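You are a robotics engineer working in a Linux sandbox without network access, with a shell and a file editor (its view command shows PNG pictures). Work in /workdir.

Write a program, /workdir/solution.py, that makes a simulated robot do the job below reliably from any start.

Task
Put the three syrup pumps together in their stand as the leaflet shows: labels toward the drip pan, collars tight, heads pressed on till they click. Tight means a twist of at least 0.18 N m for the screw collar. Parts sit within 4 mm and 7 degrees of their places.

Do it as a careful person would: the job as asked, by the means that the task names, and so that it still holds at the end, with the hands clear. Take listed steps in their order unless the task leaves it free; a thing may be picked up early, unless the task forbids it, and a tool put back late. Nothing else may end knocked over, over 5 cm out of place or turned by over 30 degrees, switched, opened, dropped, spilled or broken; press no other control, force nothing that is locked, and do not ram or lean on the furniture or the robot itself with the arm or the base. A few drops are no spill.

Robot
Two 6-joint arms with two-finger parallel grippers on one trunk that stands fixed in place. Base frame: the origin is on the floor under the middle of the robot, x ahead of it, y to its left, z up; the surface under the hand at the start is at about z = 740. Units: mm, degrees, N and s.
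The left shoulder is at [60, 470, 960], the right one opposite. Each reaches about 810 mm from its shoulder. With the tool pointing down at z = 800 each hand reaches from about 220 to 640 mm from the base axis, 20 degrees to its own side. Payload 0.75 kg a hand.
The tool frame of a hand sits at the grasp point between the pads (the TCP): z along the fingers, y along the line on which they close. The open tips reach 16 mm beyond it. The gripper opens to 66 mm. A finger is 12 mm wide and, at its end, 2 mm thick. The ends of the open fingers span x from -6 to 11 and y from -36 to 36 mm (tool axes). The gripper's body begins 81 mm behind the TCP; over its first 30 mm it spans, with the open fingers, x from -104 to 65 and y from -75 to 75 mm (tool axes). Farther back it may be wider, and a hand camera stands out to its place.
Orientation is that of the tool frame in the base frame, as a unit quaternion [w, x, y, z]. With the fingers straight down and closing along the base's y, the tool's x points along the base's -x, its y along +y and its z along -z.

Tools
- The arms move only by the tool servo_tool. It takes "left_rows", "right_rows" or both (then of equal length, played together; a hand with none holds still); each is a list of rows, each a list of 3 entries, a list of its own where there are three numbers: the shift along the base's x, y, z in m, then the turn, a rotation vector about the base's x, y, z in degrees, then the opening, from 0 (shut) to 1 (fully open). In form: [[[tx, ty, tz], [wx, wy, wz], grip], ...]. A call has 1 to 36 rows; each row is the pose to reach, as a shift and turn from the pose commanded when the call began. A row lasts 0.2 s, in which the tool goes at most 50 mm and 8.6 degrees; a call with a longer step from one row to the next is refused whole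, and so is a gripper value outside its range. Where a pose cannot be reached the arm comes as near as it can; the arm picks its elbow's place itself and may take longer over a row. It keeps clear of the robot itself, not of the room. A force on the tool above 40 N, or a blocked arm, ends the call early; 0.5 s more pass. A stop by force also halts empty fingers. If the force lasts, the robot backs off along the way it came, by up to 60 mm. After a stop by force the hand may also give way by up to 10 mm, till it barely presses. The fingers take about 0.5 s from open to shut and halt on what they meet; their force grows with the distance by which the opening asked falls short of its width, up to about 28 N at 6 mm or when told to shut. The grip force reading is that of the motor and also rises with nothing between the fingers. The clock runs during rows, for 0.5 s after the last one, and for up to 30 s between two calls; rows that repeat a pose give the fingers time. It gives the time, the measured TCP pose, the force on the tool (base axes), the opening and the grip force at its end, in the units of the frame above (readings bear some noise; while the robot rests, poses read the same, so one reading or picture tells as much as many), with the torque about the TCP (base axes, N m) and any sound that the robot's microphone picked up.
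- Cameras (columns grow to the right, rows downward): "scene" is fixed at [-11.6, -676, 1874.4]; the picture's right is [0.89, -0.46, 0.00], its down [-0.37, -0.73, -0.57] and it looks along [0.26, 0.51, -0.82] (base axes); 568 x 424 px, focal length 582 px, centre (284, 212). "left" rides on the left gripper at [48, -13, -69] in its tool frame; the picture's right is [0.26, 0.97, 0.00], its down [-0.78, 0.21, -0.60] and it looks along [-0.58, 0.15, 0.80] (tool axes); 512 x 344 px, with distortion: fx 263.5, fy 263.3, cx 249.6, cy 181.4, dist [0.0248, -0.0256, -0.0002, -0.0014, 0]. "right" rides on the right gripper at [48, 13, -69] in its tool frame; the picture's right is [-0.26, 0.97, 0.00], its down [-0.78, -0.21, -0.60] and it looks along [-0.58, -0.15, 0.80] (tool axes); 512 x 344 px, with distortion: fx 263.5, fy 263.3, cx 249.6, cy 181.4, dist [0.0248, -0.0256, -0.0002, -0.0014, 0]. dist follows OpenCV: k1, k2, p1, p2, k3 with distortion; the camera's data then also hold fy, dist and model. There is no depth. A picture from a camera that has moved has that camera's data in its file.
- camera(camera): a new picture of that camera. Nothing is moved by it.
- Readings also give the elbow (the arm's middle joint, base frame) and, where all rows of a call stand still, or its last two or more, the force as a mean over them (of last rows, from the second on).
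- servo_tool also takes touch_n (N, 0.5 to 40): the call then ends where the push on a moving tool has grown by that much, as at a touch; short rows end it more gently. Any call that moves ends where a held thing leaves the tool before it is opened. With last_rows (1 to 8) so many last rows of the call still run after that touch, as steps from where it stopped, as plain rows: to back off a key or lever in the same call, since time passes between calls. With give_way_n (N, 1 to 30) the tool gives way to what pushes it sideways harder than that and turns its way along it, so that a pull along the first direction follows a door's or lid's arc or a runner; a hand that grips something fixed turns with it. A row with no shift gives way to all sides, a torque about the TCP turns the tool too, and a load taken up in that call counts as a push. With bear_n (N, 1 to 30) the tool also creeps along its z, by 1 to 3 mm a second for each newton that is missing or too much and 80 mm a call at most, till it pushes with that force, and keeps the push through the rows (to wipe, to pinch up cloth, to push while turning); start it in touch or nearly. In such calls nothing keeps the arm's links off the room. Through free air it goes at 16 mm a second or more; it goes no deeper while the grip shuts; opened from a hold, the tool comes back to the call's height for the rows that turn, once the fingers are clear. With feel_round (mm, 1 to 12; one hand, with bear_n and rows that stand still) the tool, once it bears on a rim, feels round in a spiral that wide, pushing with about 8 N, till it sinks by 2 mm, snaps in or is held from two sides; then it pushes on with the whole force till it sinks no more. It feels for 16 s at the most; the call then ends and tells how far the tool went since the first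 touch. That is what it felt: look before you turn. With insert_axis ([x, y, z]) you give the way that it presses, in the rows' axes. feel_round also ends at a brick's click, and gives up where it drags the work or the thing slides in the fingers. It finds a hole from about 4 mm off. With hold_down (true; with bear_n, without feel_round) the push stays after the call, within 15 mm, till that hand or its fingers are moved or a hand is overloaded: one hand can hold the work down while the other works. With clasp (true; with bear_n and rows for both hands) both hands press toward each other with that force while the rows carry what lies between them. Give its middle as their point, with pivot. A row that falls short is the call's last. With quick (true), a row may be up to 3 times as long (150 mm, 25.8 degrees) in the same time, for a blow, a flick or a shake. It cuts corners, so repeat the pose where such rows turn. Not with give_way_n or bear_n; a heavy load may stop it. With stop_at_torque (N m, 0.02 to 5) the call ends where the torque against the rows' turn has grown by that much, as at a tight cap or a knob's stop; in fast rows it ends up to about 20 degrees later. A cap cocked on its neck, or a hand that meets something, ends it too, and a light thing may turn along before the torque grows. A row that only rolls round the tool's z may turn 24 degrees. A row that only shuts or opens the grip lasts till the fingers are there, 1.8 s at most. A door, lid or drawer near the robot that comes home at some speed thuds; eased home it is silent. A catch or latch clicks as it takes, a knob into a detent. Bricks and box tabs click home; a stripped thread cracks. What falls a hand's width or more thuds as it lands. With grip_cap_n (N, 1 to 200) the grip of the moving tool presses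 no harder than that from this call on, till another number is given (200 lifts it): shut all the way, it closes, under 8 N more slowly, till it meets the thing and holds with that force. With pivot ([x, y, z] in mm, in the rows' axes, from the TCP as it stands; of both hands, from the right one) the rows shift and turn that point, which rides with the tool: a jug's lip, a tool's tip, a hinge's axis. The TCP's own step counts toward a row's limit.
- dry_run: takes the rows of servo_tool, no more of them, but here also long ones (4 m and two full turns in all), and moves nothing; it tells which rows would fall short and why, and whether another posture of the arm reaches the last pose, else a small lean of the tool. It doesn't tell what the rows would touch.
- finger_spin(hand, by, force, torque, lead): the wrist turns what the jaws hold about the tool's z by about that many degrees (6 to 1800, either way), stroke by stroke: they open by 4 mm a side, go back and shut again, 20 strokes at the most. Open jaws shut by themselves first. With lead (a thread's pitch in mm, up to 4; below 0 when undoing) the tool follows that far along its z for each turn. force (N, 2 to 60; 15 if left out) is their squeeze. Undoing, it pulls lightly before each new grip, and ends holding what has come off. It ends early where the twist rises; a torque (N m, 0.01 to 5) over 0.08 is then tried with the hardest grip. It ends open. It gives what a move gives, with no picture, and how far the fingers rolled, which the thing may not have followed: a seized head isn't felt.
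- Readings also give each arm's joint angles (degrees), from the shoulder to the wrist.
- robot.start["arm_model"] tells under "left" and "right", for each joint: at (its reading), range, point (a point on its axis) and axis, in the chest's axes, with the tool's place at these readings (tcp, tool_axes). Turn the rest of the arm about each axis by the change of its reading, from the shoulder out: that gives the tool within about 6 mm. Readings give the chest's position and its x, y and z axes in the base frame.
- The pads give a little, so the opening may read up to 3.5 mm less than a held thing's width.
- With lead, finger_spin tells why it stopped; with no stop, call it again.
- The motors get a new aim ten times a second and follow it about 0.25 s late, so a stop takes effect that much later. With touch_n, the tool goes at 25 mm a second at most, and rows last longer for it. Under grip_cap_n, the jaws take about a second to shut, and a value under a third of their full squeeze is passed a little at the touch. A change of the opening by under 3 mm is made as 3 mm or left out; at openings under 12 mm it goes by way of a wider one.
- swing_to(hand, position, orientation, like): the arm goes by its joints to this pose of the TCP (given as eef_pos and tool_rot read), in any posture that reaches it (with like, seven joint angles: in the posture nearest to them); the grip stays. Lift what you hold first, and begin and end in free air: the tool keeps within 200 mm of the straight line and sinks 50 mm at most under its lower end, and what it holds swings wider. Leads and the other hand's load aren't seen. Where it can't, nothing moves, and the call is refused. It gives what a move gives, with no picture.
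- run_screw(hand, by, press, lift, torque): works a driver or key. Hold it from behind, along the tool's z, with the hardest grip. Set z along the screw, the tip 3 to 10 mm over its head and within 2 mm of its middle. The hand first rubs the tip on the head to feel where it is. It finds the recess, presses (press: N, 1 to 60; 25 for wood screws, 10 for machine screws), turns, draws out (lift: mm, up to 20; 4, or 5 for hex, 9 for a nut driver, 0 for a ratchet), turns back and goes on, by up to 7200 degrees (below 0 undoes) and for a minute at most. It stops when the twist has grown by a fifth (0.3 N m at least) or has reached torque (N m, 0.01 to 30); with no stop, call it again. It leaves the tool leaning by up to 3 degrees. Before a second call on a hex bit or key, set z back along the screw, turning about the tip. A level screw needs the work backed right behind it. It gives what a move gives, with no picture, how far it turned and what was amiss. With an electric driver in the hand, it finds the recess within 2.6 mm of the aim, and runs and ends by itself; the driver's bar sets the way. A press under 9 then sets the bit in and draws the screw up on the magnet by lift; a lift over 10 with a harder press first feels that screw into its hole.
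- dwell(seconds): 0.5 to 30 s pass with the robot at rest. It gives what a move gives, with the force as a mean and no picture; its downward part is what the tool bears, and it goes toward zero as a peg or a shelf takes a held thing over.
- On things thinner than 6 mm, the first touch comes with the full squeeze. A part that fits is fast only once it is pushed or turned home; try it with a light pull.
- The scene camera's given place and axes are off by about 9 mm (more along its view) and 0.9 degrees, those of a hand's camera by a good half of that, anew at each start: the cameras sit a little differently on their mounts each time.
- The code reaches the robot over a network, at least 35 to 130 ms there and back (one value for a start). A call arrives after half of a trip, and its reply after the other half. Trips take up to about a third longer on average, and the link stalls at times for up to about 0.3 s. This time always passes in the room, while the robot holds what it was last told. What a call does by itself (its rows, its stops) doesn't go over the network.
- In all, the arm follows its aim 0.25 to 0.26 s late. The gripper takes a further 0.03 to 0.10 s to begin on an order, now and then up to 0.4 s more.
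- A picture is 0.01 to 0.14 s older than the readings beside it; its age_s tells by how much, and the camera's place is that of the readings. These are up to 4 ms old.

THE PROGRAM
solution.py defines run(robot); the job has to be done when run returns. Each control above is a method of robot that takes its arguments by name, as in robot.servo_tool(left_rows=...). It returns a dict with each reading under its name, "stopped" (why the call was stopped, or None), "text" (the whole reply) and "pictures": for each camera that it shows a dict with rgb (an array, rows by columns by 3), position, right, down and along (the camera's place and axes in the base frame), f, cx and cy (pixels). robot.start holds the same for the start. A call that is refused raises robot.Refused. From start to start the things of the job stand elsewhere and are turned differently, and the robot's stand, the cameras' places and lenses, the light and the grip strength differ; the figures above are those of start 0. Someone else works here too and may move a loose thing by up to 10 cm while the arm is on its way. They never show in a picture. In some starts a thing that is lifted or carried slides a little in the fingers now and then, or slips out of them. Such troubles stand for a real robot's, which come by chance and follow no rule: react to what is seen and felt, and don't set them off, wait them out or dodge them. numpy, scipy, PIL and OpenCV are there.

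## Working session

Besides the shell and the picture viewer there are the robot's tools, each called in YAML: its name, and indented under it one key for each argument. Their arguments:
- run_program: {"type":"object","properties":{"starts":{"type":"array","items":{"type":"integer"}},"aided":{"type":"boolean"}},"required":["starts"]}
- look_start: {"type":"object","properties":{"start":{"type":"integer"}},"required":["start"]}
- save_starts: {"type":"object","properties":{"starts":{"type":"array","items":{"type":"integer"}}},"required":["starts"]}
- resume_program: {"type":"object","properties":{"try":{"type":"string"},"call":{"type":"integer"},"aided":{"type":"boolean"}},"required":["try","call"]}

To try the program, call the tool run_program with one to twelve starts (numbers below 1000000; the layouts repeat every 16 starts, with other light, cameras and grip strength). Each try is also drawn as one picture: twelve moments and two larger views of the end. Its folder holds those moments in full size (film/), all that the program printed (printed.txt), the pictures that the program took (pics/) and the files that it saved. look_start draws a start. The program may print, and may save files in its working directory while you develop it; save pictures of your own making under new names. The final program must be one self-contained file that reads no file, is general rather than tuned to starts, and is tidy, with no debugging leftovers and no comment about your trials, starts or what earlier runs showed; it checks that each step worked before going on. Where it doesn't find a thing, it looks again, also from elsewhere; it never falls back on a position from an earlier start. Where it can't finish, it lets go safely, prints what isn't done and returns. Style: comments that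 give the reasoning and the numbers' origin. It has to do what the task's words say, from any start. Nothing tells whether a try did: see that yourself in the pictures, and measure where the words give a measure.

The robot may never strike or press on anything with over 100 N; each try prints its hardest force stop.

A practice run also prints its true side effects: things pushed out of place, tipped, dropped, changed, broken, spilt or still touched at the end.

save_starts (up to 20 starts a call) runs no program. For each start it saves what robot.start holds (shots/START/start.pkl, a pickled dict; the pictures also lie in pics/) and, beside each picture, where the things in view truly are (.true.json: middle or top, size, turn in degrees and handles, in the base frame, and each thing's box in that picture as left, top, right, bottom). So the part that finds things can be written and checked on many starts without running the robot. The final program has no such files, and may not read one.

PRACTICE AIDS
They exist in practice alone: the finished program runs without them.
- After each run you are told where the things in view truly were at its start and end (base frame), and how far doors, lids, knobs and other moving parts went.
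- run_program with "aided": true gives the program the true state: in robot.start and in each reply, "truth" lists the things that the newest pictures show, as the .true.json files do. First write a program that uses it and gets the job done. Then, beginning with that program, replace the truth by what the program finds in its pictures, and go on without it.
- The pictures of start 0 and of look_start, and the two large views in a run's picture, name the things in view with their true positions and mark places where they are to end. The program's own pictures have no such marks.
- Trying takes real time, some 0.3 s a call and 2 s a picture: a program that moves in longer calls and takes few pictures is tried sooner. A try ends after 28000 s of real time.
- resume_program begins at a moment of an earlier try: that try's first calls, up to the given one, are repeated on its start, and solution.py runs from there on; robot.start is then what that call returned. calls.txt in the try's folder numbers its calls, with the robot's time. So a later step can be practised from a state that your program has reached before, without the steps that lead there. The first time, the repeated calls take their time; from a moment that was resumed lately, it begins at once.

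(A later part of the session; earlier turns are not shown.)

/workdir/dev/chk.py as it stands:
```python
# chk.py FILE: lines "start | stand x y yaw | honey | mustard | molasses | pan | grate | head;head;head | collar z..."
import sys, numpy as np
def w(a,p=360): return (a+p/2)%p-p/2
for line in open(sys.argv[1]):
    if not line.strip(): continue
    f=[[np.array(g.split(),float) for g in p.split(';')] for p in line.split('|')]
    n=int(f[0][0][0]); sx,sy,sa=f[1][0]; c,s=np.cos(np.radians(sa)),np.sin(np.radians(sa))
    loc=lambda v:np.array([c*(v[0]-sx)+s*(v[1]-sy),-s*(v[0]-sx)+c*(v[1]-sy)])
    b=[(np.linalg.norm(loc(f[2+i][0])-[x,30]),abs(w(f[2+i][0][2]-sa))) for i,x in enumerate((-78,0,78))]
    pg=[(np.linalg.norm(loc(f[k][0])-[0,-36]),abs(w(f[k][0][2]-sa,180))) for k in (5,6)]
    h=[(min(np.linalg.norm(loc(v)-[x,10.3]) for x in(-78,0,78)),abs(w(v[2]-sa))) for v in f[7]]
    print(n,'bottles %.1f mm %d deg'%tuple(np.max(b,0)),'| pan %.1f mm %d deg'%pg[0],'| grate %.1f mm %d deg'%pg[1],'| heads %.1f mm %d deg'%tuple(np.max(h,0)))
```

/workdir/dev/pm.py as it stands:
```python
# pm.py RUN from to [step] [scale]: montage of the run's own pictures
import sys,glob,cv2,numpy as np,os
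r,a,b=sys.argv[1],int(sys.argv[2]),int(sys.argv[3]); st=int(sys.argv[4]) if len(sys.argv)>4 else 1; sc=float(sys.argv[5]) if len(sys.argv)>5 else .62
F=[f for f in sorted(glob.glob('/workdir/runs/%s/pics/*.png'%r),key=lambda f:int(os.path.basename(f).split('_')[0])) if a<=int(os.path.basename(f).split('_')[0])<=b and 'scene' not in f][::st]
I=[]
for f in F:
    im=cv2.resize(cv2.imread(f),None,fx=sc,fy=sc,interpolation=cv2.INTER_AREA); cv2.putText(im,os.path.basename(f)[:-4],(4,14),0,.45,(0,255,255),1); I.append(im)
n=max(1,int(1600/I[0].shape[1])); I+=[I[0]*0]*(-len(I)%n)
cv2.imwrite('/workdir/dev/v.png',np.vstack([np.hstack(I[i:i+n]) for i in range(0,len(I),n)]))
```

run_program:
  starts: [83,84,86,88,93,94,95,98,99,110,111,114]
  aided: false

```text
start 83: the program ran to its end; ended at 1367 s after 662 calls; force stops 0; side effects: none; picture: runs/037_start83/film.png
truly, at the start (base frame, mm): pump stand middle [455.0, 26.0, 767.0], turned 174.0 degrees; honey bottle middle [540.0, 169.0, 795.0], turned -159.0 degrees; pump middle [513.0, -202.0, 812.0], turned -90.0 degrees; mustard bottle middle [351.0, 182.0, 795.0], turned 77.0 degrees; pump middle [513.0, -252.0, 812.0], turned -90.0 degrees; molasses bottle middle [354.0, 270.0, 795.0], turned 164.0 degrees; pump middle [512.0, -302.0, 812.0], turned -90.0 degrees; drip pan middle [425.0, 284.0, 760.0], turned -90.0 degrees; drip grate middle [560.0, 340.0, 764.0], turned 24.0 degrees; screw collar middle [445.0, -211.0, 759.0], turned 178.0 degrees; pump head middle [499.0, -95.0, 761.0], turned -71.0 degrees; screw collar middle [400.0, -270.0, 759.0], turned -123.0 degrees; pump head middle [416.0, -137.0, 761.0], turned -23.0 degrees; screw collar middle [370.0, -364.0, 759.0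], turned -41.0 degrees; pump head middle [305.0, -383.0, 764.0], turned -172.0 degrees; pump drainer middle [513.0, -252.0, 792.0], turned -90.0 degrees
truly, at the end (base frame, mm): pump stand middle [329.0, -19.0, 767.0], turned -102.0 degrees; honey bottle middle [375.0, 51.0, 803.0], turned -102.0 degrees; pump middle [376.0, 52.0, 826.0], turned -59.0 degrees; mustard bottle middle [359.0, -25.0, 803.0], turned -103.0 degrees; pump middle [359.0, -24.0, 826.0], turned -72.0 degrees; molasses bottle middle [343.0, -101.0, 803.0], turned -102.0 degrees; pump middle [343.0, -102.0, 826.0], turned -74.0 degrees; drip pan middle [294.0, -11.0, 768.0], turned -101.0 degrees; drip grate middle [294.0, -13.0, 776.0], turned -101.0 degrees; screw collar middle [375.0, 51.0, 844.0], turned -102.0 degrees; pump head middle [357.0, 56.0, 880.0], turned -103.0 degrees; screw collar middle [359.0, -25.0, 844.0], turned -102.0 degrees; pump head middle [340.0, -20.0, 880.0], turned -103.0 degrees; screw collar middle [343.0, -101.0, 844.0], turned -2.0 degrees; pump head middle [324.0, -97.0, 881.0], turned -102.0 degrees; pump drainer middle [509.0, -252.0, 792.0], turned -90.0 degrees
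the honey collar is tight at 0.32 N m
the mustard collar is tight at 0.27 N m
the molasses collar is tight at 0.35 N m
the honey head has clicked on
the mustard head has clicked on
the molasses head has clicked on
done

start 84: the program ran to its end; ended at 1707 s after 779 calls; force stops 0; side effects: none; picture: runs/037_start84/film.png
truly, at the start (base frame, mm): pump stand middle [486.0, 82.0, 767.0], turned -73.0 degrees; honey bottle middle [421.0, 330.0, 795.0], turned -124.0 degrees; pump middle [611.0, -145.0, 812.0], turned -90.0 degrees; mustard bottle middle [434.0, 256.0, 795.0], turned -90.0 degrees; pump middle [611.0, -195.0, 812.0], turned -90.0 degrees; molasses bottle middle [382.0, 423.0, 795.0], turned 162.0 degrees; pump middle [611.0, -245.0, 812.0], turned -90.0 degrees; drip pan middle [525.0, 340.0, 760.0], turned -90.0 degrees; drip grate middle [642.0, 295.0, 764.0], turned 80.0 degrees; screw collar middle [494.0, -130.0, 759.0], turned -47.0 degrees; pump head middle [404.0, -112.0, 761.0], turned 50.0 degrees; screw collar middle [525.0, -256.0, 759.0], turned -178.0 degrees; pump head middle [421.0, -194.0, 761.0], turned -90.0 degrees; screw collar middle [494.0, -313.0, 759.0], turned 33.0 degrees; pump head middle [489.0, -373.0, 751.0], turned -78.0 degrees; pump drainer middle [611.0, -195.0, 792.0], turned -90.0 degrees
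truly, at the end (base frame, mm): pump stand middle [424.0, 49.0, 767.0], turned 84.0 degrees; honey bottle middle [386.0, -25.0, 803.0], turned 84.0 degrees; pump middle [403.0, 130.0, 826.0], turned -66.0 degrees; mustard bottle middle [394.0, 52.0, 803.0], turned 84.0 degrees; pump middle [394.0, 52.0, 826.0], turned -44.0 degrees; molasses bottle middle [402.0, 130.0, 803.0], turned 84.0 degrees; pump middle [386.0, -24.0, 826.0], turned -58.0 degrees; drip pan middle [460.0, 45.0, 768.0], turned -96.0 degrees; drip grate middle [460.0, 44.0, 776.0], turned -96.0 degrees; screw collar middle [402.0, 130.0, 844.0], turned 11.0 degrees; pump head middle [422.0, 128.0, 881.0], turned 84.0 degrees; screw collar middle [394.0, 52.0, 844.0], turned -136.0 degrees; pump head middle [406.0, -26.0, 880.0], turned 85.0 degrees; screw collar middle [386.0, -25.0, 844.0], turned 60.0 degrees; pump head middle [414.0, 51.0, 880.0], turned 86.0 degrees
the molasses collar is tight at 0.36 N m
the mustard collar is tight at 0.28 N m
the honey collar is tight at 0.29 N m
the molasses head has clicked on
trying again: the head is not where it was
the mustard head has clicked on
the honey head has clicked on
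done

start 86: the program ran to its end; ended at 1585 s after 745 calls; force stops 0; side effects: none; picture: runs/037_start86/film.png
truly, at the start (base frame, mm): pump stand middle [380.0, 70.0, 767.0], turned -90.0 degrees; honey bottle middle [340.0, 452.0, 795.0], turned -11.0 degrees; pump middle [520.0, -145.0, 812.0], turned -90.0 degrees; mustard bottle middle [302.0, 335.0, 795.0], turned -13.0 degrees; pump middle [520.0, -195.0, 812.0], turned -90.0 degrees; molasses bottle middle [575.0, 383.0, 795.0], turned 83.0 degrees; pump middle [520.0, -245.0, 812.0], turned -90.0 degrees; drip pan middle [423.0, 397.0, 760.0], turned 98.0 degrees; drip grate middle [515.0, 340.0, 764.0], turned -90.0 degrees; screw collar middle [436.0, -161.0, 759.0], turned -109.0 degrees; pump head middle [501.0, -47.0, 761.0], turned 144.0 degrees; screw collar middle [415.0, -241.0, 759.0], turned 93.0 degrees; pump head middle [350.0, -110.0, 761.0], turned 99.0 degrees; screw collar middle [436.0, -301.0, 759.0], turned -72.0 degrees; pump head middle [301.0, -280.0, 761.0], turned 111.0 degrees; pump drainer middle [520.0, -195.0, 792.0], turned -90.0 degrees
truly, at the end (base frame, mm): pump stand middle [344.0, 46.0, 767.0], turned -89.0 degrees; honey bottle middle [373.0, 124.0, 803.0], turned -90.0 degrees; pump middle [373.0, 124.0, 826.0], turned -62.0 degrees; mustard bottle middle [374.0, 46.0, 803.0], turned -90.0 degrees; pump middle [375.0, 46.0, 826.0], turned -36.0 degrees; molasses bottle middle [375.0, -32.0, 803.0], turned -89.0 degrees; pump middle [375.0, -31.0, 826.0], turned -55.0 degrees; drip pan middle [308.0, 45.0, 768.0], turned 91.0 degrees; drip grate middle [309.0, 45.0, 776.0], turned -89.0 degrees; screw collar middle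 [373.0, 124.0, 844.0], turned -26.0 degrees; pump head middle [355.0, 46.0, 881.0], turned -90.0 degrees; screw collar middle [374.0, 46.0, 844.0], turned 56.0 degrees; pump head middle [353.0, 126.0, 881.0], turned -94.0 degrees; screw collar middle [375.0, -32.0, 844.0], turned -52.0 degrees; pump head middle [355.0, -32.0, 880.0], turned -89.0 degrees; pump drainer middle [520.0, -197.0, 792.0], turned -93.0 degrees
the honey collar is tight at 0.37 N m
the mustard collar is tight at 0.33 N m
the molasses collar is tight at 0.30 N m
trying again: the fingers did not close on the head
the honey head has clicked on
the mustard head has clicked on
the molasses head has clicked on
done

start 88: the program ran to its end; ended at 1863 s after 889 calls; force stops 0; side effects: none; picture: runs/037_start88/film.png
truly, at the start (base frame, mm): pump stand middle [413.0, 15.0, 767.0], turned -20.0 degrees; honey bottle middle [360.0, 319.0, 795.0], turned 92.0 degrees; pump middle [520.0, -195.0, 812.0], turned -90.0 degrees; mustard bottle middle [359.0, 208.0, 795.0], turned -18.0 degrees; pump middle [520.0, -245.0, 812.0], turned -90.0 degrees; molasses bottle middle [283.0, 222.0, 795.0], turned -101.0 degrees; pump middle [520.0, -295.0, 812.0], turned -90.0 degrees; drip pan middle [430.0, 290.0, 760.0], turned -90.0 degrees; drip grate middle [557.0, 341.0, 764.0], turned -27.0 degrees; screw collar middle [422.0, -186.0, 759.0], turned 127.0 degrees; pump head middle [308.0, -145.0, 761.0], turned 175.0 degrees; screw collar middle [425.0, -245.0, 759.0], turned -90.0 degrees; pump head middle [362.0, -183.0, 761.0], turned -2.0 degrees; screw collar middle [440.0, -341.0, 759.0], turned 43.0 degrees; pump head middle [369.0, -391.0, 752.0], turned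 155.0 degrees; maple work board middle [430.0, 20.0, 745.0], turned -90.0 degrees
truly, at the end (base frame, mm): pump stand middle [364.0, 31.0, 767.0], turned 10.0 degrees; honey bottle middle [283.0, 47.0, 803.0], turned 9.0 degrees; pump middle [361.0, 61.0, 826.0], turned -55.0 degrees; mustard bottle middle [360.0, 61.0, 803.0], turned 10.0 degrees; molasses bottle middle [436.0, 75.0, 803.0], turned 10.0 degrees; pump middle [284.0, 47.0, 826.0], turned -67.0 degrees; drip pan middle [371.0, -4.0, 768.0], turned -170.0 degrees; drip grate middle [371.0, -4.0, 776.0], turned -170.0 degrees; screw collar middle [436.0, 75.0, 844.0], turned -120.0 degrees; pump head middle [440.0, 55.0, 880.0], turned 8.0 degrees; screw collar middle [360.0, 61.0, 844.0], turned -136.0 degrees; pump head middle [365.0, 42.0, 880.0], turned 12.0 degrees; screw collar middle [283.0, 47.0, 844.0], turned 20.0 degrees; pump head middle [288.0, 28.0, 879.0], turned 13.0 degrees; pump drainer middle [519.0, -246.0, 792.0], turned -89.0 degrees; napkin middle [636.0, -548.0, 759.0], its own corners [[619.0, -626.0, 741.0], [558.0, -528.0, 741.0], [728.0, -451.0, 741.0], [760.0, -629.0, 741.0]], 32% lying open
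trying again: stopped in row 7 (left hand): the held thing left the tool; the commanded pose is now the measured one
trying again: the fingers did not close on the pump
the molasses collar is tight at 0.28 N m
the mustard collar is tight at 0.32 N m
the honey collar is tight at 0.26 N m
the molasses head has clicked on
the mustard head has clicked on
the honey head has clicked on
done

start 93: the program ran to its end; ended at 1615 s after 777 calls; force stops 0; side effects: none; picture: runs/037_start93/film.png
truly, at the start (base frame, mm): pump stand middle [475.0, 235.0, 767.0], turned 177.0 degrees; honey bottle middle [470.0, 532.0, 795.0], turned 111.0 degrees; pump middle [570.0, -45.0, 812.0], turned -90.0 degrees; mustard bottle middle [354.0, 366.0, 795.0], turned 1.0 degrees; pump middle [570.0, -95.0, 812.0], turned -90.0 degrees; molasses bottle middle [379.0, 563.0, 795.0], turned -113.0 degrees; pump middle [570.0, -145.0, 812.0], turned -90.0 degrees; drip pan middle [516.0, 357.0, 760.0], turned 5.0 degrees; drip grate middle [618.0, 483.0, 764.0], turned -173.0 degrees; screw collar middle [475.0, -20.0, 759.0], turned -90.0 degrees; pump head middle [364.0, -17.0, 761.0], turned 176.0 degrees; screw collar middle [481.0, -108.0, 759.0], turned 119.0 degrees; pump head middle [586.0, 72.0, 761.0], turned -179.0 degrees; screw collar middle [475.0, -170.0, 759.0], turned -90.0 degrees; pump head middle [528.0, -260.0, 751.0], turned -62.0 degrees; pump drainer middle [570.0, -95.0, 792.0], turned -90.0 degrees
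truly, at the end (base frame, mm): pump stand middle [402.0, 152.0, 767.0], turned 177.0 degrees; honey bottle middle [479.0, 118.0, 803.0], turned 176.0 degrees; pump middle [324.0, 125.0, 826.0], turned -64.0 degrees; mustard bottle middle [401.0, 121.0, 803.0], turned 177.0 degrees; molasses bottle middle [323.0, 125.0, 803.0], turned 177.0 degrees; drip pan middle [404.0, 188.0, 768.0], turned -3.0 degrees; drip grate middle [403.0, 188.0, 776.0], turned 177.0 degrees; screw collar middle [323.0, 125.0, 844.0], turned -105.0 degrees; pump head middle [325.0, 145.0, 881.0], turned 176.0 degrees; screw collar middle [401.0, 121.0, 844.0], turned -158.0 degrees; pump head middle [402.0, 141.0, 880.0], turned 176.0 degrees; screw collar middle [479.0, 118.0, 844.0], turned -5.0 degrees; pump head middle [481.0, 138.0, 880.0], turned 177.0 degrees; maple work board middle [480.0, 170.0, 745.0], turned -90.0 degrees
the molasses collar is tight at 0.32 N m
the mustard collar is tight at 0.32 N m
the honey collar is tight at 0.37 N m
the molasses head has clicked on
the mustard head has clicked on
the honey head has clicked on
done

start 94: the program ran to its end; ended at 1616 s after 763 calls; force stops 0; side effects: none; picture: runs/037_start94/film.png
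truly, at the start (base frame, mm): pump stand middle [454.0, 100.0, 767.0], turned 169.0 degrees; honey bottle middle [400.0, 305.0, 795.0], turned -91.0 degrees; pump middle [569.0, -184.0, 812.0], turned -91.0 degrees; mustard bottle middle [344.0, 232.0, 795.0], turned 179.0 degrees; pump middle [568.0, -234.0, 812.0], turned -91.0 degrees; molasses bottle middle [355.0, 387.0, 795.0], turned -56.0 degrees; pump middle [566.0, -284.0, 812.0], turned -91.0 degrees; drip pan middle [490.0, 303.0, 760.0], turned -91.0 degrees; drip grate middle [598.0, 317.0, 764.0], turned -98.0 degrees; screw collar middle [456.0, -176.0, 759.0], turned -137.0 degrees; pump head middle [395.0, -115.0, 761.0], turned 90.0 degrees; screw collar middle [446.0, -238.0, 759.0], turned -26.0 degrees; pump head middle [378.0, -230.0, 761.0], turned -91.0 degrees; screw collar middle [471.0, -307.0, 759.0], turned -91.0 degrees; pump head middle [295.0, -303.0, 749.0], turned -90.0 degrees; pump drainer middle [568.0, -234.0, 792.0], turned -91.0 degrees
truly, at the end (base frame, mm): pump stand middle [401.0, 46.0, 767.0], turned 125.0 degrees; honey bottle middle [421.0, -35.0, 803.0], turned 125.0 degrees; mustard bottle middle [377.0, 29.0, 803.0], turned 125.0 degrees; pump middle [377.0, 29.0, 826.0], turned -56.0 degrees; molasses bottle middle [332.0, 93.0, 803.0], turned 125.0 degrees; pump middle [421.0, -34.0, 826.0], turned -48.0 degrees; drip pan middle [431.0, 67.0, 768.0], turned -55.0 degrees; drip grate middle [432.0, 68.0, 776.0], turned -55.0 degrees; screw collar middle [332.0, 93.0, 844.0], turned -43.0 degrees; pump head middle [348.0, 105.0, 880.0], turned 125.0 degrees; screw collar middle [377.0, 29.0, 844.0], turned -13.0 degrees; pump head middle [393.0, 40.0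, 881.0], turned 125.0 degrees; screw collar middle [421.0, -35.0, 844.0], turned -52.0 degrees; pump head middle [437.0, -23.0, 881.0], turned 125.0 degrees; pump drainer middle [567.0, -236.0, 792.0], turned -91.0 degrees
trying again: stopped in row 1 (left hand): the held thing left the tool; the commanded pose is now the measured one
the molasses collar is tight at 0.35 N m
the mustard collar is tight at 0.27 N m
the honey collar is tight at 0.26 N m
the molasses head has clicked on
the mustard head has clicked on
the honey head has clicked on
done

start 95: the program ran to its end; ended at 1793 s after 864 calls; force stops 0; side effects: none; picture: runs/037_start95/film.png
truly, at the start (base frame, mm): pump stand middle [384.0, 34.0, 767.0], turned 6.0 degrees; honey bottle middle [309.0, 351.0, 795.0], turned -77.0 degrees; pump middle [507.0, -136.0, 812.0], turned -90.0 degrees; mustard bottle middle [326.0, 225.0, 795.0], turned -28.0 degrees; pump middle [508.0, -186.0, 812.0], turned -90.0 degrees; molasses bottle middle [520.0, 446.0, 795.0], turned 86.0 degrees; pump middle [508.0, -236.0, 812.0], turned -90.0 degrees; drip pan middle [416.0, 349.0, 760.0], turned -90.0 degrees; drip grate middle [519.0, 243.0, 764.0], turned 105.0 degrees; screw collar middle [394.0, -123.0, 759.0], turned -131.0 degrees; pump head middle [317.0, -123.0, 761.0], turned 96.0 degrees; screw collar middle [428.0, -219.0, 759.0], turned -36.0 degrees; pump head middle [318.0, -186.0, 761.0], turned -90.0 degrees; screw collar middle [415.0, -298.0, 759.0], turned 145.0 degrees; pump head middle [622.0, -277.0, 751.0], turned 14.0 degrees; maple work board middle [417.0, 79.0, 745.0], turned -90.0 degrees
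truly, at the end (base frame, mm): pump stand middle [348.0, 37.0, 767.0], turned 6.0 degrees; honey bottle middle [268.0, 59.0, 803.0], turned 6.0 degrees; pump middle [424.0, 75.0, 826.0], turned -83.0 degrees; mustard bottle middle [345.0, 67.0, 803.0], turned 5.0 degrees; pump middle [345.0, 67.0, 826.0], turned -56.0 degrees; molasses bottle middle [423.0, 75.0, 803.0], turned 6.0 degrees; drip pan middle [353.0, 1.0, 768.0], turned 6.0 degrees; drip grate middle [353.0, 1.0, 776.0], turned -175.0 degrees; screw collar middle [423.0, 75.0, 844.0], turned -44.0 degrees; pump head middle [426.0, 56.0, 881.0], turned 6.0 degrees; screw collar middle [345.0, 67.0, 844.0], turned 32.0 degrees; pump head middle [346.0, 48.0, 882.0], turned 3.0 degrees; screw collar middle [268.0, 59.0, 844.0], turned -140.0 degrees; pump head middle [270.0, 39.0, 881.0], turned 7.0 degrees; napkin middle [636.0, -498.0, 759.0], its own corners [[619.0, -576.0, 741.0], [557.0, -478.0, 741.0], [727.0, -401.0, 741.0], [760.0, -579.0, 741.0]], 32% lying open; pump drainer middle [506.0, -186.0, 792.0], turned -90.0 degrees
trying again: the molasses does not go in
trying again: the molasses does not go in
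the molasses collar is tight at 0.28 N m
the mustard collar is tight at 0.29 N m
the honey collar is tight at 0.29 N m
the molasses head has clicked on
the mustard head has clicked on
the honey head has clicked on
done

start 98: the program ran to its end; ended at 1794 s after 859 calls; force stops 0; side effects: none; picture: runs/037_start98/film.png
truly, at the start (base frame, mm): pump stand middle [452.0, 103.0, 767.0], turned 16.0 degrees; honey bottle middle [369.0, 394.0, 795.0], turned 28.0 degrees; pump middle [570.0, -95.0, 812.0], turned -90.0 degrees; mustard bottle middle [339.0, 311.0, 795.0], turned -2.0 degrees; pump middle [570.0, -145.0, 812.0], turned -90.0 degrees; molasses bottle middle [344.0, 507.0, 795.0], turned -35.0 degrees; pump middle [570.0, -195.0, 812.0], turned -90.0 degrees; drip pan middle [480.0, 390.0, 760.0], turned -90.0 degrees; drip grate middle [615.0, 448.0, 764.0], turned 60.0 degrees; screw collar middle [496.0, -150.0, 759.0], turned -160.0 degrees; pump head middle [605.0, -28.0, 761.0], turned -86.0 degrees; screw collar middle [433.0, -142.0, 759.0], turned -55.0 degrees; pump head middle [355.0, -133.0, 761.0], turned 92.0 degrees; screw collar middle [426.0, -207.0, 759.0], turned -33.0 degrees; pump head middle [418.0, -286.0, 752.0], turned 118.0 degrees; maple work board middle [480.0, 120.0, 745.0], turned -90.0 degrees
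truly, at the end (base frame, mm): pump stand middle [390.0, 39.0, 767.0], turned 89.0 degrees; honey bottle middle [359.0, -38.0, 803.0], turned 88.0 degrees; mustard bottle middle [360.0, 39.0, 803.0], turned 89.0 degrees; pump middle [360.0, 40.0, 826.0], turned -65.0 degrees; molasses bottle middle [361.0, 118.0, 803.0], turned 89.0 degrees; pump middle [358.0, -37.0, 826.0], turned -67.0 degrees; drip pan middle [426.0, 38.0, 768.0], turned -91.0 degrees; drip grate middle [427.0, 38.0, 776.0], turned -90.0 degrees; screw collar middle [360.0, 39.0, 844.0], turned -161.0 degrees; pump head middle [378.0, -38.0, 881.0], turned 89.0 degrees; screw collar middle [361.0, 118.0, 844.0], turned -128.0 degrees; pump head middle [380.0, 39.0, 881.0], turned 88.0 degrees; screw collar middle [359.0, -38.0, 844.0], turned -17.0 degrees; pump head middle [382.0, 118.0, 880.0], turned 90.0 degrees
the molasses collar is tight at 0.32 N m
the mustard collar is tight at 0.27 N m
the honey collar is tight at 0.29 N m
trying again: the head is not where it was
trying again: the head seems out of reach
the molasses head has clicked on
the mustard head has clicked on
trying again: the head seems out of reach
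the honey head has clicked on
done

start 99: the program ran to its end; ended at 1663 s after 759 calls; force stops 0; side effects: none; picture: runs/037_start99/film.png
truly, at the start (base frame, mm): pump stand middle [455.0, 26.0, 767.0], turned 174.0 degrees; honey bottle middle [540.0, 169.0, 795.0], turned -159.0 degrees; pump middle [513.0, -202.0, 812.0], turned -90.0 degrees; mustard bottle middle [351.0, 182.0, 795.0], turned 77.0 degrees; pump middle [513.0, -252.0, 812.0], turned -90.0 degrees; molasses bottle middle [354.0, 270.0, 795.0], turned 164.0 degrees; pump middle [512.0, -302.0, 812.0], turned -90.0 degrees; drip pan middle [425.0, 284.0, 760.0], turned -90.0 degrees; drip grate middle [560.0, 340.0, 764.0], turned 24.0 degrees; screw collar middle [445.0, -211.0, 759.0], turned 178.0 degrees; pump head middle [499.0, -95.0, 761.0], turned -71.0 degrees; screw collar middle [399.0, -270.0, 759.0], turned -123.0 degrees; pump head middle [415.0, -138.0, 761.0], turned -23.0 degrees; screw collar middle [370.0, -364.0, 759.0], turned -41.0 degrees; pump head middle [304.0, -383.0, 764.0], turned -172.0 degrees; pump drainer middle [513.0, -252.0, 792.0], turned -90.0 degrees
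truly, at the end (base frame, mm): pump stand middle [336.0, -15.0, 767.0], turned -97.0 degrees; honey bottle middle [375.0, 59.0, 803.0], turned -98.0 degrees; pump middle [375.0, 59.0, 826.0], turned -69.0 degrees; mustard bottle middle [366.0, -18.0, 803.0], turned -98.0 degrees; pump middle [365.0, -19.0, 826.0], turned -72.0 degrees; molasses bottle middle [357.0, -96.0, 803.0], turned -97.0 degrees; pump middle [357.0, -97.0, 826.0], turned -53.0 degrees; drip pan middle [299.0, -10.0, 768.0], turned -97.0 degrees; drip grate middle [298.0, -11.0, 776.0], turned 83.0 degrees; screw collar middle [375.0, 59.0, 844.0], turned -125.0 degrees; pump head middle [356.0, 62.0, 881.0], turned -97.0 degrees; screw collar middle [366.0, -18.0, 844.0], turned -116.0 degrees; pump head middle [346.0, -16.0, 881.0], turned -97.0 degrees; screw collar middle [357.0, -96.0, 844.0], turned -4.0 degrees; pump head middle [337.0, -94.0, 880.0], turned -97.0 degrees; pump drainer middle [510.0, -252.0, 792.0], turned -90.0 degrees
the honey collar is tight at 0.26 N m
the mustard collar is tight at 0.30 N m
trying again: stopped in row 13 (right hand): the held thing left the tool; the commanded pose is now the measured one
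the molasses collar is tight at 0.31 N m
the honey head has clicked on
the mustard head has clicked on
the molasses head has clicked on
done

start 110: the program ran to its end; ended at 1756 s after 831 calls; force stops 0; side effects: none; picture: runs/037_start110/film.png
truly, at the start (base frame, mm): pump stand middle [454.0, 100.0, 767.0], turned 169.0 degrees; honey bottle middle [400.0, 305.0, 795.0], turned -91.0 degrees; pump middle [569.0, -184.0, 812.0], turned -91.0 degrees; mustard bottle middle [344.0, 232.0, 795.0], turned 179.0 degrees; pump middle [568.0, -234.0, 812.0], turned -91.0 degrees; molasses bottle middle [355.0, 387.0, 795.0], turned -56.0 degrees; pump middle [566.0, -284.0, 812.0], turned -91.0 degrees; drip pan middle [490.0, 303.0, 760.0], turned -91.0 degrees; drip grate middle [598.0, 317.0, 764.0], turned -98.0 degrees; screw collar middle [456.0, -176.0, 759.0], turned -137.0 degrees; pump head middle [395.0, -115.0, 761.0], turned 90.0 degrees; screw collar middle [446.0, -238.0, 759.0], turned -26.0 degrees; pump head middle [378.0, -230.0, 761.0], turned -91.0 degrees; screw collar middle [471.0, -307.0, 759.0], turned -91.0 degrees; pump head middle [295.0, -303.0, 749.0], turned -90.0 degrees; pump drainer middle [568.0, -234.0, 792.0], turned -91.0 degrees
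truly, at the end (base frame, mm): pump stand middle [400.0, 49.0, 767.0], turned 126.0 degrees; honey bottle middle [421.0, -33.0, 803.0], turned 126.0 degrees; pump middle [330.0, 94.0, 826.0], turned -54.0 degrees; mustard bottle middle [375.0, 32.0, 803.0], turned 126.0 degrees; pump middle [376.0, 32.0, 826.0], turned -57.0 degrees; molasses bottle middle [330.0, 94.0, 803.0], turned 126.0 degrees; pump middle [421.0, -33.0, 826.0], turned -56.0 degrees; drip pan middle [429.0, 70.0, 768.0], turned -54.0 degrees; drip grate middle [429.0, 69.0, 776.0], turned -55.0 degrees; screw collar middle [330.0, 94.0, 844.0], turned -78.0 degrees; pump head middle [346.0, 105.0, 881.0], turned 126.0 degrees; screw collar middle [375.0, 32.0, 844.0], turned 13.0 degrees; pump head middle [392.0, 44.0, 881.0], turned 126.0 degrees; screw collar middle [421.0, -33.0, 844.0], turned -53.0 degrees; pump head middle [437.0, -21.0, 880.0], turned 127.0 degrees; pump drainer middle [566.0, -234.0, 792.0], turned -92.0 degrees
trying again: the honey does not go in
the molasses collar is tight at 0.29 N m
the mustard collar is tight at 0.27 N m
the honey collar is tight at 0.30 N m
the molasses head has clicked on
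the mustard head has clicked on
the honey head has clicked on
done

start 111: the program ran to its end; ended at 1476 s after 688 calls; force stops 0; side effects: none; picture: runs/037_start111/film.png
truly, at the start (base frame, mm): pump stand middle [384.0, 34.0, 767.0], turned 6.0 degrees; honey bottle middle [309.0, 351.0, 795.0], turned -77.0 degrees; pump middle [507.0, -136.0, 812.0], turned -90.0 degrees; mustard bottle middle [326.0, 225.0, 795.0], turned -28.0 degrees; pump middle [508.0, -186.0, 812.0], turned -90.0 degrees; molasses bottle middle [520.0, 446.0, 795.0], turned 86.0 degrees; pump middle [508.0, -236.0, 812.0], turned -90.0 degrees; drip pan middle [416.0, 349.0, 760.0], turned -90.0 degrees; drip grate middle [519.0, 243.0, 764.0], turned 105.0 degrees; screw collar middle [394.0, -123.0, 759.0], turned -131.0 degrees; pump head middle [317.0, -123.0, 761.0], turned 96.0 degrees; screw collar middle [428.0, -219.0, 759.0], turned -36.0 degrees; pump head middle [318.0, -186.0, 761.0], turned -90.0 degrees; screw collar middle [415.0, -298.0, 759.0], turned 145.0 degrees; pump head middle [622.0, -277.0, 751.0], turned 14.0 degrees; pump drainer middle [508.0, -186.0, 792.0], turned -90.0 degrees
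truly, at the end (base frame, mm): pump stand middle [348.0, 38.0, 767.0], turned 6.0 degrees; honey bottle middle [268.0, 59.0, 803.0], turned 5.0 degrees; pump middle [423.0, 76.0, 826.0], turned -85.0 degrees; mustard bottle middle [345.0, 68.0, 803.0], turned 6.0 degrees; pump middle [346.0, 67.0, 826.0], turned -52.0 degrees; molasses bottle middle [422.0, 75.0, 803.0], turned 6.0 degrees; drip pan middle [352.0, 2.0, 768.0], turned 6.0 degrees; drip grate middle [352.0, 1.0, 776.0], turned 7.0 degrees; screw collar middle [422.0, 75.0, 844.0], turned -33.0 degrees; pump head middle [425.0, 56.0, 880.0], turned 5.0 degrees; screw collar middle [345.0, 68.0, 844.0], turned 52.0 degrees; pump head middle [349.0, 48.0, 882.0], turned 7.0 degrees; screw collar middle [268.0, 59.0, 844.0], turned -124.0 degrees; pump head middle [271.0, 39.0, 880.0], turned 8.0 degrees; napkin middle [636.0, -498.0, 759.0], its own corners [[619.0, -576.0, 741.0], [557.0, -478.0, 741.0], [727.0, -401.0, 741.0], [760.0, -579.0, 741.0]], 32% lying open; pump drainer middle [507.0, -186.0, 792.0], turned -90.0 degrees
the molasses collar is tight at 0.32 N m
the mustard collar is tight at 0.27 N m
the honey collar is tight at 0.27 N m
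the molasses head has clicked on
the mustard head has clicked on
the honey head has clicked on
done

start 114: the program ran to its end; ended at 1852 s after 846 calls; force stops 0; side effects: none; picture: runs/037_start114/film.png
truly, at the start (base frame, mm): pump stand middle [452.0, 103.0, 767.0], turned 16.0 degrees; honey bottle middle [369.0, 394.0, 795.0], turned 28.0 degrees; pump middle [570.0, -95.0, 812.0], turned -90.0 degrees; mustard bottle middle [339.0, 311.0, 795.0], turned -2.0 degrees; pump middle [570.0, -145.0, 812.0], turned -90.0 degrees; molasses bottle middle [344.0, 507.0, 795.0], turned -35.0 degrees; pump middle [570.0, -195.0, 812.0], turned -90.0 degrees; drip pan middle [480.0, 390.0, 760.0], turned -90.0 degrees; drip grate middle [615.0, 448.0, 764.0], turned 60.0 degrees; screw collar middle [496.0, -150.0, 759.0], turned -160.0 degrees; pump head middle [605.0, -28.0, 761.0], turned -86.0 degrees; screw collar middle [433.0, -142.0, 759.0], turned -55.0 degrees; pump head middle [355.0, -133.0, 761.0], turned 92.0 degrees; screw collar middle [426.0, -207.0, 759.0], turned -33.0 degrees; pump head middle [418.0, -286.0, 752.0], turned 118.0 degrees; pump drainer middle [570.0, -145.0, 792.0], turned -90.0 degrees
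truly, at the end (base frame, mm): pump stand middle [376.0, 27.0, 767.0], turned 90.0 degrees; honey bottle middle [346.0, -51.0, 803.0], turned 90.0 degrees; mustard bottle middle [346.0, 27.0, 803.0], turned 89.0 degrees; pump middle [346.0, 27.0, 826.0], turned -61.0 degrees; molasses bottle middle [346.0, 104.0, 803.0], turned 90.0 degrees; pump middle [347.0, -52.0, 826.0], turned -61.0 degrees; drip pan middle [412.0, 27.0, 768.0], turned -90.0 degrees; drip grate middle [413.0, 26.0, 776.0], turned -90.0 degrees; screw collar middle [346.0, 27.0, 844.0], turned -133.0 degrees; pump head middle [366.0, -52.0, 880.0], turned 90.0 degrees; screw collar middle [346.0, 104.0, 844.0], turned 6.0 degrees; pump head middle [367.0, 105.0, 880.0], turned 90.0 degrees; screw collar middle [346.0, -51.0, 844.0], turned -46.0 degrees; pump head middle [366.0, 27.0, 880.0], turned 90.0 degrees
the molasses collar is tight at 0.27 N m
the mustard collar is tight at 0.27 N m
the honey collar is tight at 0.31 N m
the molasses head has clicked on
trying again: the head seems out of reach
the mustard head has clicked on
trying again: the head seems out of reach
the honey head has clicked on
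done
```

```bash
cd /workdir; cp -r dev/src dev/src_037; cp solution.py dev/solution_037.py; cat > dev/end037.txt <<'E'
83|329 -19 -102|375 51 -102|359 -25 -103|343 -101 -102|294 -11 -101|294 -13 -101|357 56 -103;340 -20 -103;324 -97 -102
84|424 49 84|386 -25 84|394 52 84|402 130 84|460 45 -96|460 44 -96|422 128 84;406 -26 85;414 51 86
86|344 46 -89|373 124 -90|374 46 -90|375 -32 -89|308 45 91|309 45 -89|355 46 -90;353 126 -94;355 -32 -89
88|364 31 10|283 47 9|360 61 10|436 75 10|371 -4 -170|371 -4 -170|440 55 8;365 42 12;288 28 13
93|402 152 177|479 118 176|401 121 177|323 125 177|404 188 -3|403 188 177|325 145 176;402 141 176;481 138 177
94|401 46 125|421 -35 125|377 29 125|332 93 125|431 67 -55|432 68 -55|348 105 125;393 40 125;437 -23 125
95|348 37 6|268 59 6|345 67 5|423 75 6|353 1 6|353 1 -175|426 56 6;346 48 3;270 39 7
98|390 39 89|359 -38 88|360 39 89|361 118 89|426 38 -91|427 38 -90|378 -38 89;380 39 88;382 118 90
99|336 -15 -97|375 59 -98|366 -18 -98|357 -96 -97|299 -10 -97|298 -11 83|356 62 -97;346 -16 -97;337 -94 -97
110|400 49 126|421 -33 126|375 32 126|330 94 126|429 70 -54|429 69 -55|346 105 126;392 44 126;437 -21 127
111|348 38 6|268 59 5|345 68 6|422 75 6|352 2 6|352 1 7|425 56 5;349 48 7;271 39 8
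114|376 27 90|346 -51 90|346 27 89|346 104 90|412 27 -90|413 26 -90|366 -52 90;367 105 90;366 27 90
E
python dev/chk.py dev/end037.txt; ls runs/037_start86/pics | grep png | tail -48 | tr '\n' ' '; python dev/pm.py 037_start86 590 760 1 .44
```

```text
83 bottles 1.0 mm 1 deg | pan 0.6 mm 1 deg | grate 1.5 mm 1 deg | heads 1.9 mm 1 deg
84 bottles 0.4 mm 0 deg | pan 0.3 mm 0 deg | grate 1.3 mm 0 deg | heads 1.5 mm 2 deg
86 bottles 0.6 mm 1 deg | pan 0.4 mm 0 deg | grate 1.1 mm 0 deg | heads 1.8 mm 5 deg
88 bottles 1.3 mm 1 deg | pan 0.9 mm 0 deg | grate 0.9 mm 0 deg | heads 2.9 mm 3 deg
93 bottles 1.2 mm 1 deg | pan 0.1 mm 0 deg | grate 0.9 mm 0 deg | heads 1.7 mm 1 deg
94 bottles 0.6 mm 0 deg | pan 0.6 mm 0 deg | grate 2.0 mm 0 deg | heads 1.0 mm 0 deg
95 bottles 0.8 mm 1 deg | pan 1.3 mm 0 deg | grate 1.3 mm 1 deg | heads 1.6 mm 3 deg
98 bottles 0.6 mm 1 deg | pan 0.4 mm 0 deg | grate 1.1 mm 1 deg | heads 1.3 mm 1 deg
99 bottles 0.7 mm 1 deg | pan 1.4 mm 0 deg | grate 2.3 mm 0 deg | heads 0.9 mm 0 deg
110 bottles 1.4 mm 0 deg | pan 0.2 mm 0 deg | grate 1.2 mm 1 deg | heads 1.1 mm 1 deg
111 bottles 1.1 mm 1 deg | pan 0.3 mm 0 deg | grate 1.2 mm 1 deg | heads 2.1 mm 2 deg
114 bottles 1.0 mm 1 deg | pan 0.0 mm 0 deg | grate 1.4 mm 0 deg | heads 1.3 mm 0 deg
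552_right.png 554_right.png 560_right.png 564_right.png 570_right.png 578_right.png 580_right.png 584_right.png 586_right.png 657_right.png 659_right.png 661_right.png 663_right.png 673_right.png 675_right.png 677_right.png 679_right.png 684_left.png 686_left.png 693_left.png 696_left.png 698_left.png 707_left.png 709_left.png 712_right.png 714_right.png 722_right.png 725_right.png 732_right.png 734_right.png 736_right.png 738_right.png 744_right.png 746_right.png 748_right.png 759_right.png 761_right.png 765_right.png 767_right.png 773_right.png 776_right.png 778_right.png 781_right.png 793_right.png 795_right.png 797_right.png 799_right.png 801_right.png 
```

View /workdir/dev/v.png

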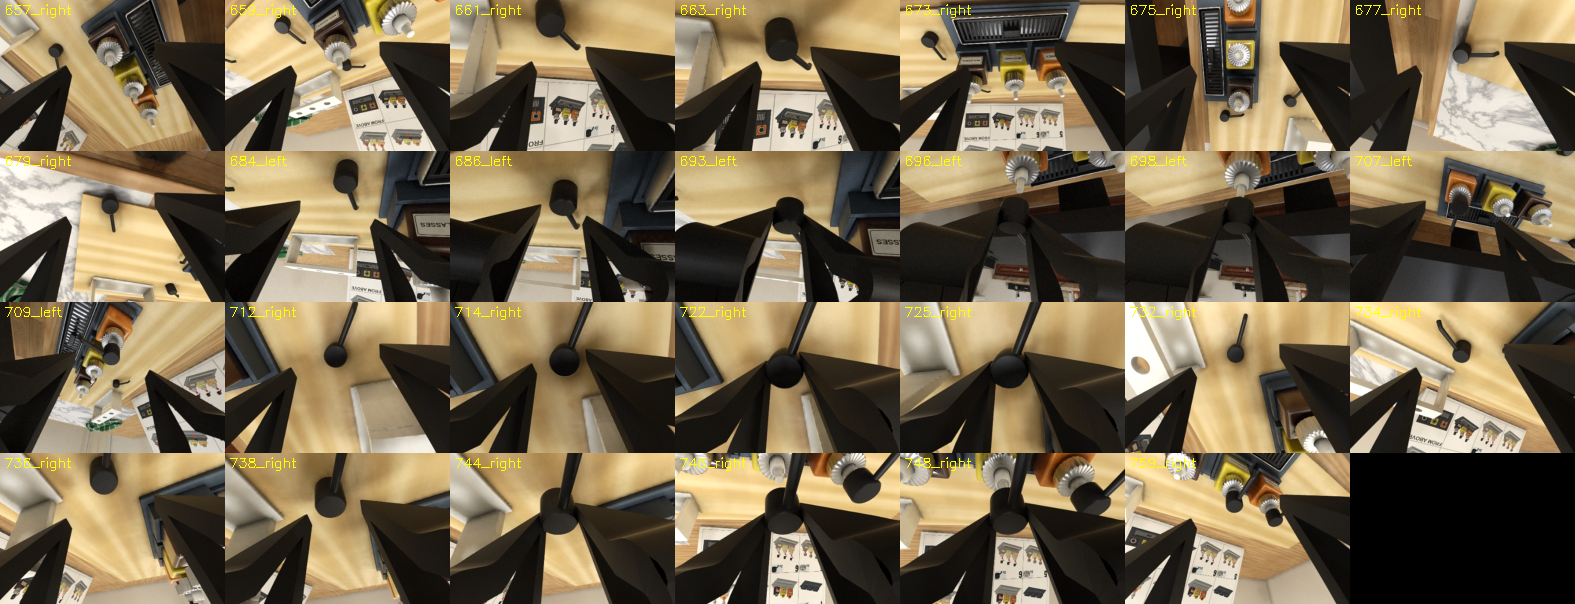

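save_starts:
  starts: [86,88,95,98,114,110,70,74,80]

```text
shots/86: start.pkl, pics/000_scene.true.json, pics/000_right.true.json, pics/000_left.true.json
shots/88: start.pkl, pics/000_scene.true.json, pics/000_right.true.json, pics/000_left.true.json
shots/95: start.pkl, pics/000_scene.true.json, pics/000_right.true.json, pics/000_left.true.json
shots/98: start.pkl, pics/000_scene.true.json, pics/000_right.true.json, pics/000_left.true.json
shots/114: start.pkl, pics/000_scene.true.json, pics/000_right.true.json, pics/000_left.true.json
shots/110: start.pkl, pics/000_scene.true.json, pics/000_right.true.json, pics/000_left.true.json
shots/70: start.pkl, pics/000_scene.true.json, pics/000_right.true.json, pics/000_left.true.json
shots/74: start.pkl, pics/000_scene.true.json, pics/000_right.true.json, pics/000_left.true.json
shots/80: start.pkl, pics/000_scene.true.json, pics/000_right.true.json, pics/000_left.true.json
```

```bash
cd /workdir && cmp solution.py dev/solution_037.py && echo same && wc -l solution.py && python3 -m py_compile solution.py && echo ok && grep -nE "open\(|pickle|truth|np\.load|imread|imwrite|\.save\(" solution.py; grep -niE "start [0-9]|trial|earlier run|run 0[0-9]" solution.py; sed -n 1,40p solution.py
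```

```text
same
2491 solution.py
ok
"""Puts three syrup pumps together in their stand, as the leaflet shows.

Order of work: the bottles into the pockets with their labels toward the drip pan, the pan, its
grate, the pumps into the bottles, the collars screwed tight, the heads pressed on till they click.

The arms' readings are degrees off and their force readings are mostly friction, so the work is
done by sight. Edge models of all things are fitted to the hand cameras' pictures, and one Kalman
filter estimates the things' poses together with the errors of both arms. Each part is looked at
before it is gripped, while it is held and after it is let go; a step that did not work is repeated.
"""
import itertools

import cv2
import numpy as np
from scipy.linalg import block_diag, eigvalsh
from scipy.spatial.transform import Rotation

# --------------------------------------------------------------------------------------
# Poses: 4 x 4 matrices in mm; turns are rotation vectors in degrees
# --------------------------------------------------------------------------------------
UP = np.array([0., 0., 1.])


def rot(turn):
    return cv2.Rodrigues(np.radians(np.asarray(turn, float)))[0]


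def turn_of(R):
    return np.degrees(Rotation.from_matrix(R[..., :3, :3]).as_rotvec())


def spin(axis, degrees):
    """Poses that turn about a coordinate axis (0, 1, 2), one for each angle."""
    a = np.radians(np.asarray(degrees, float))
    T = np.zeros(a.shape + (4, 4)) + np.eye(4)
    i, j = (axis + 1) % 3, (axis + 2) % 3
    T[..., i, i] = T[..., j, j] = np.cos(a)
    T[..., j, i], T[..., i, j] = np.sin(a), -np.sin(a)
    return T
```

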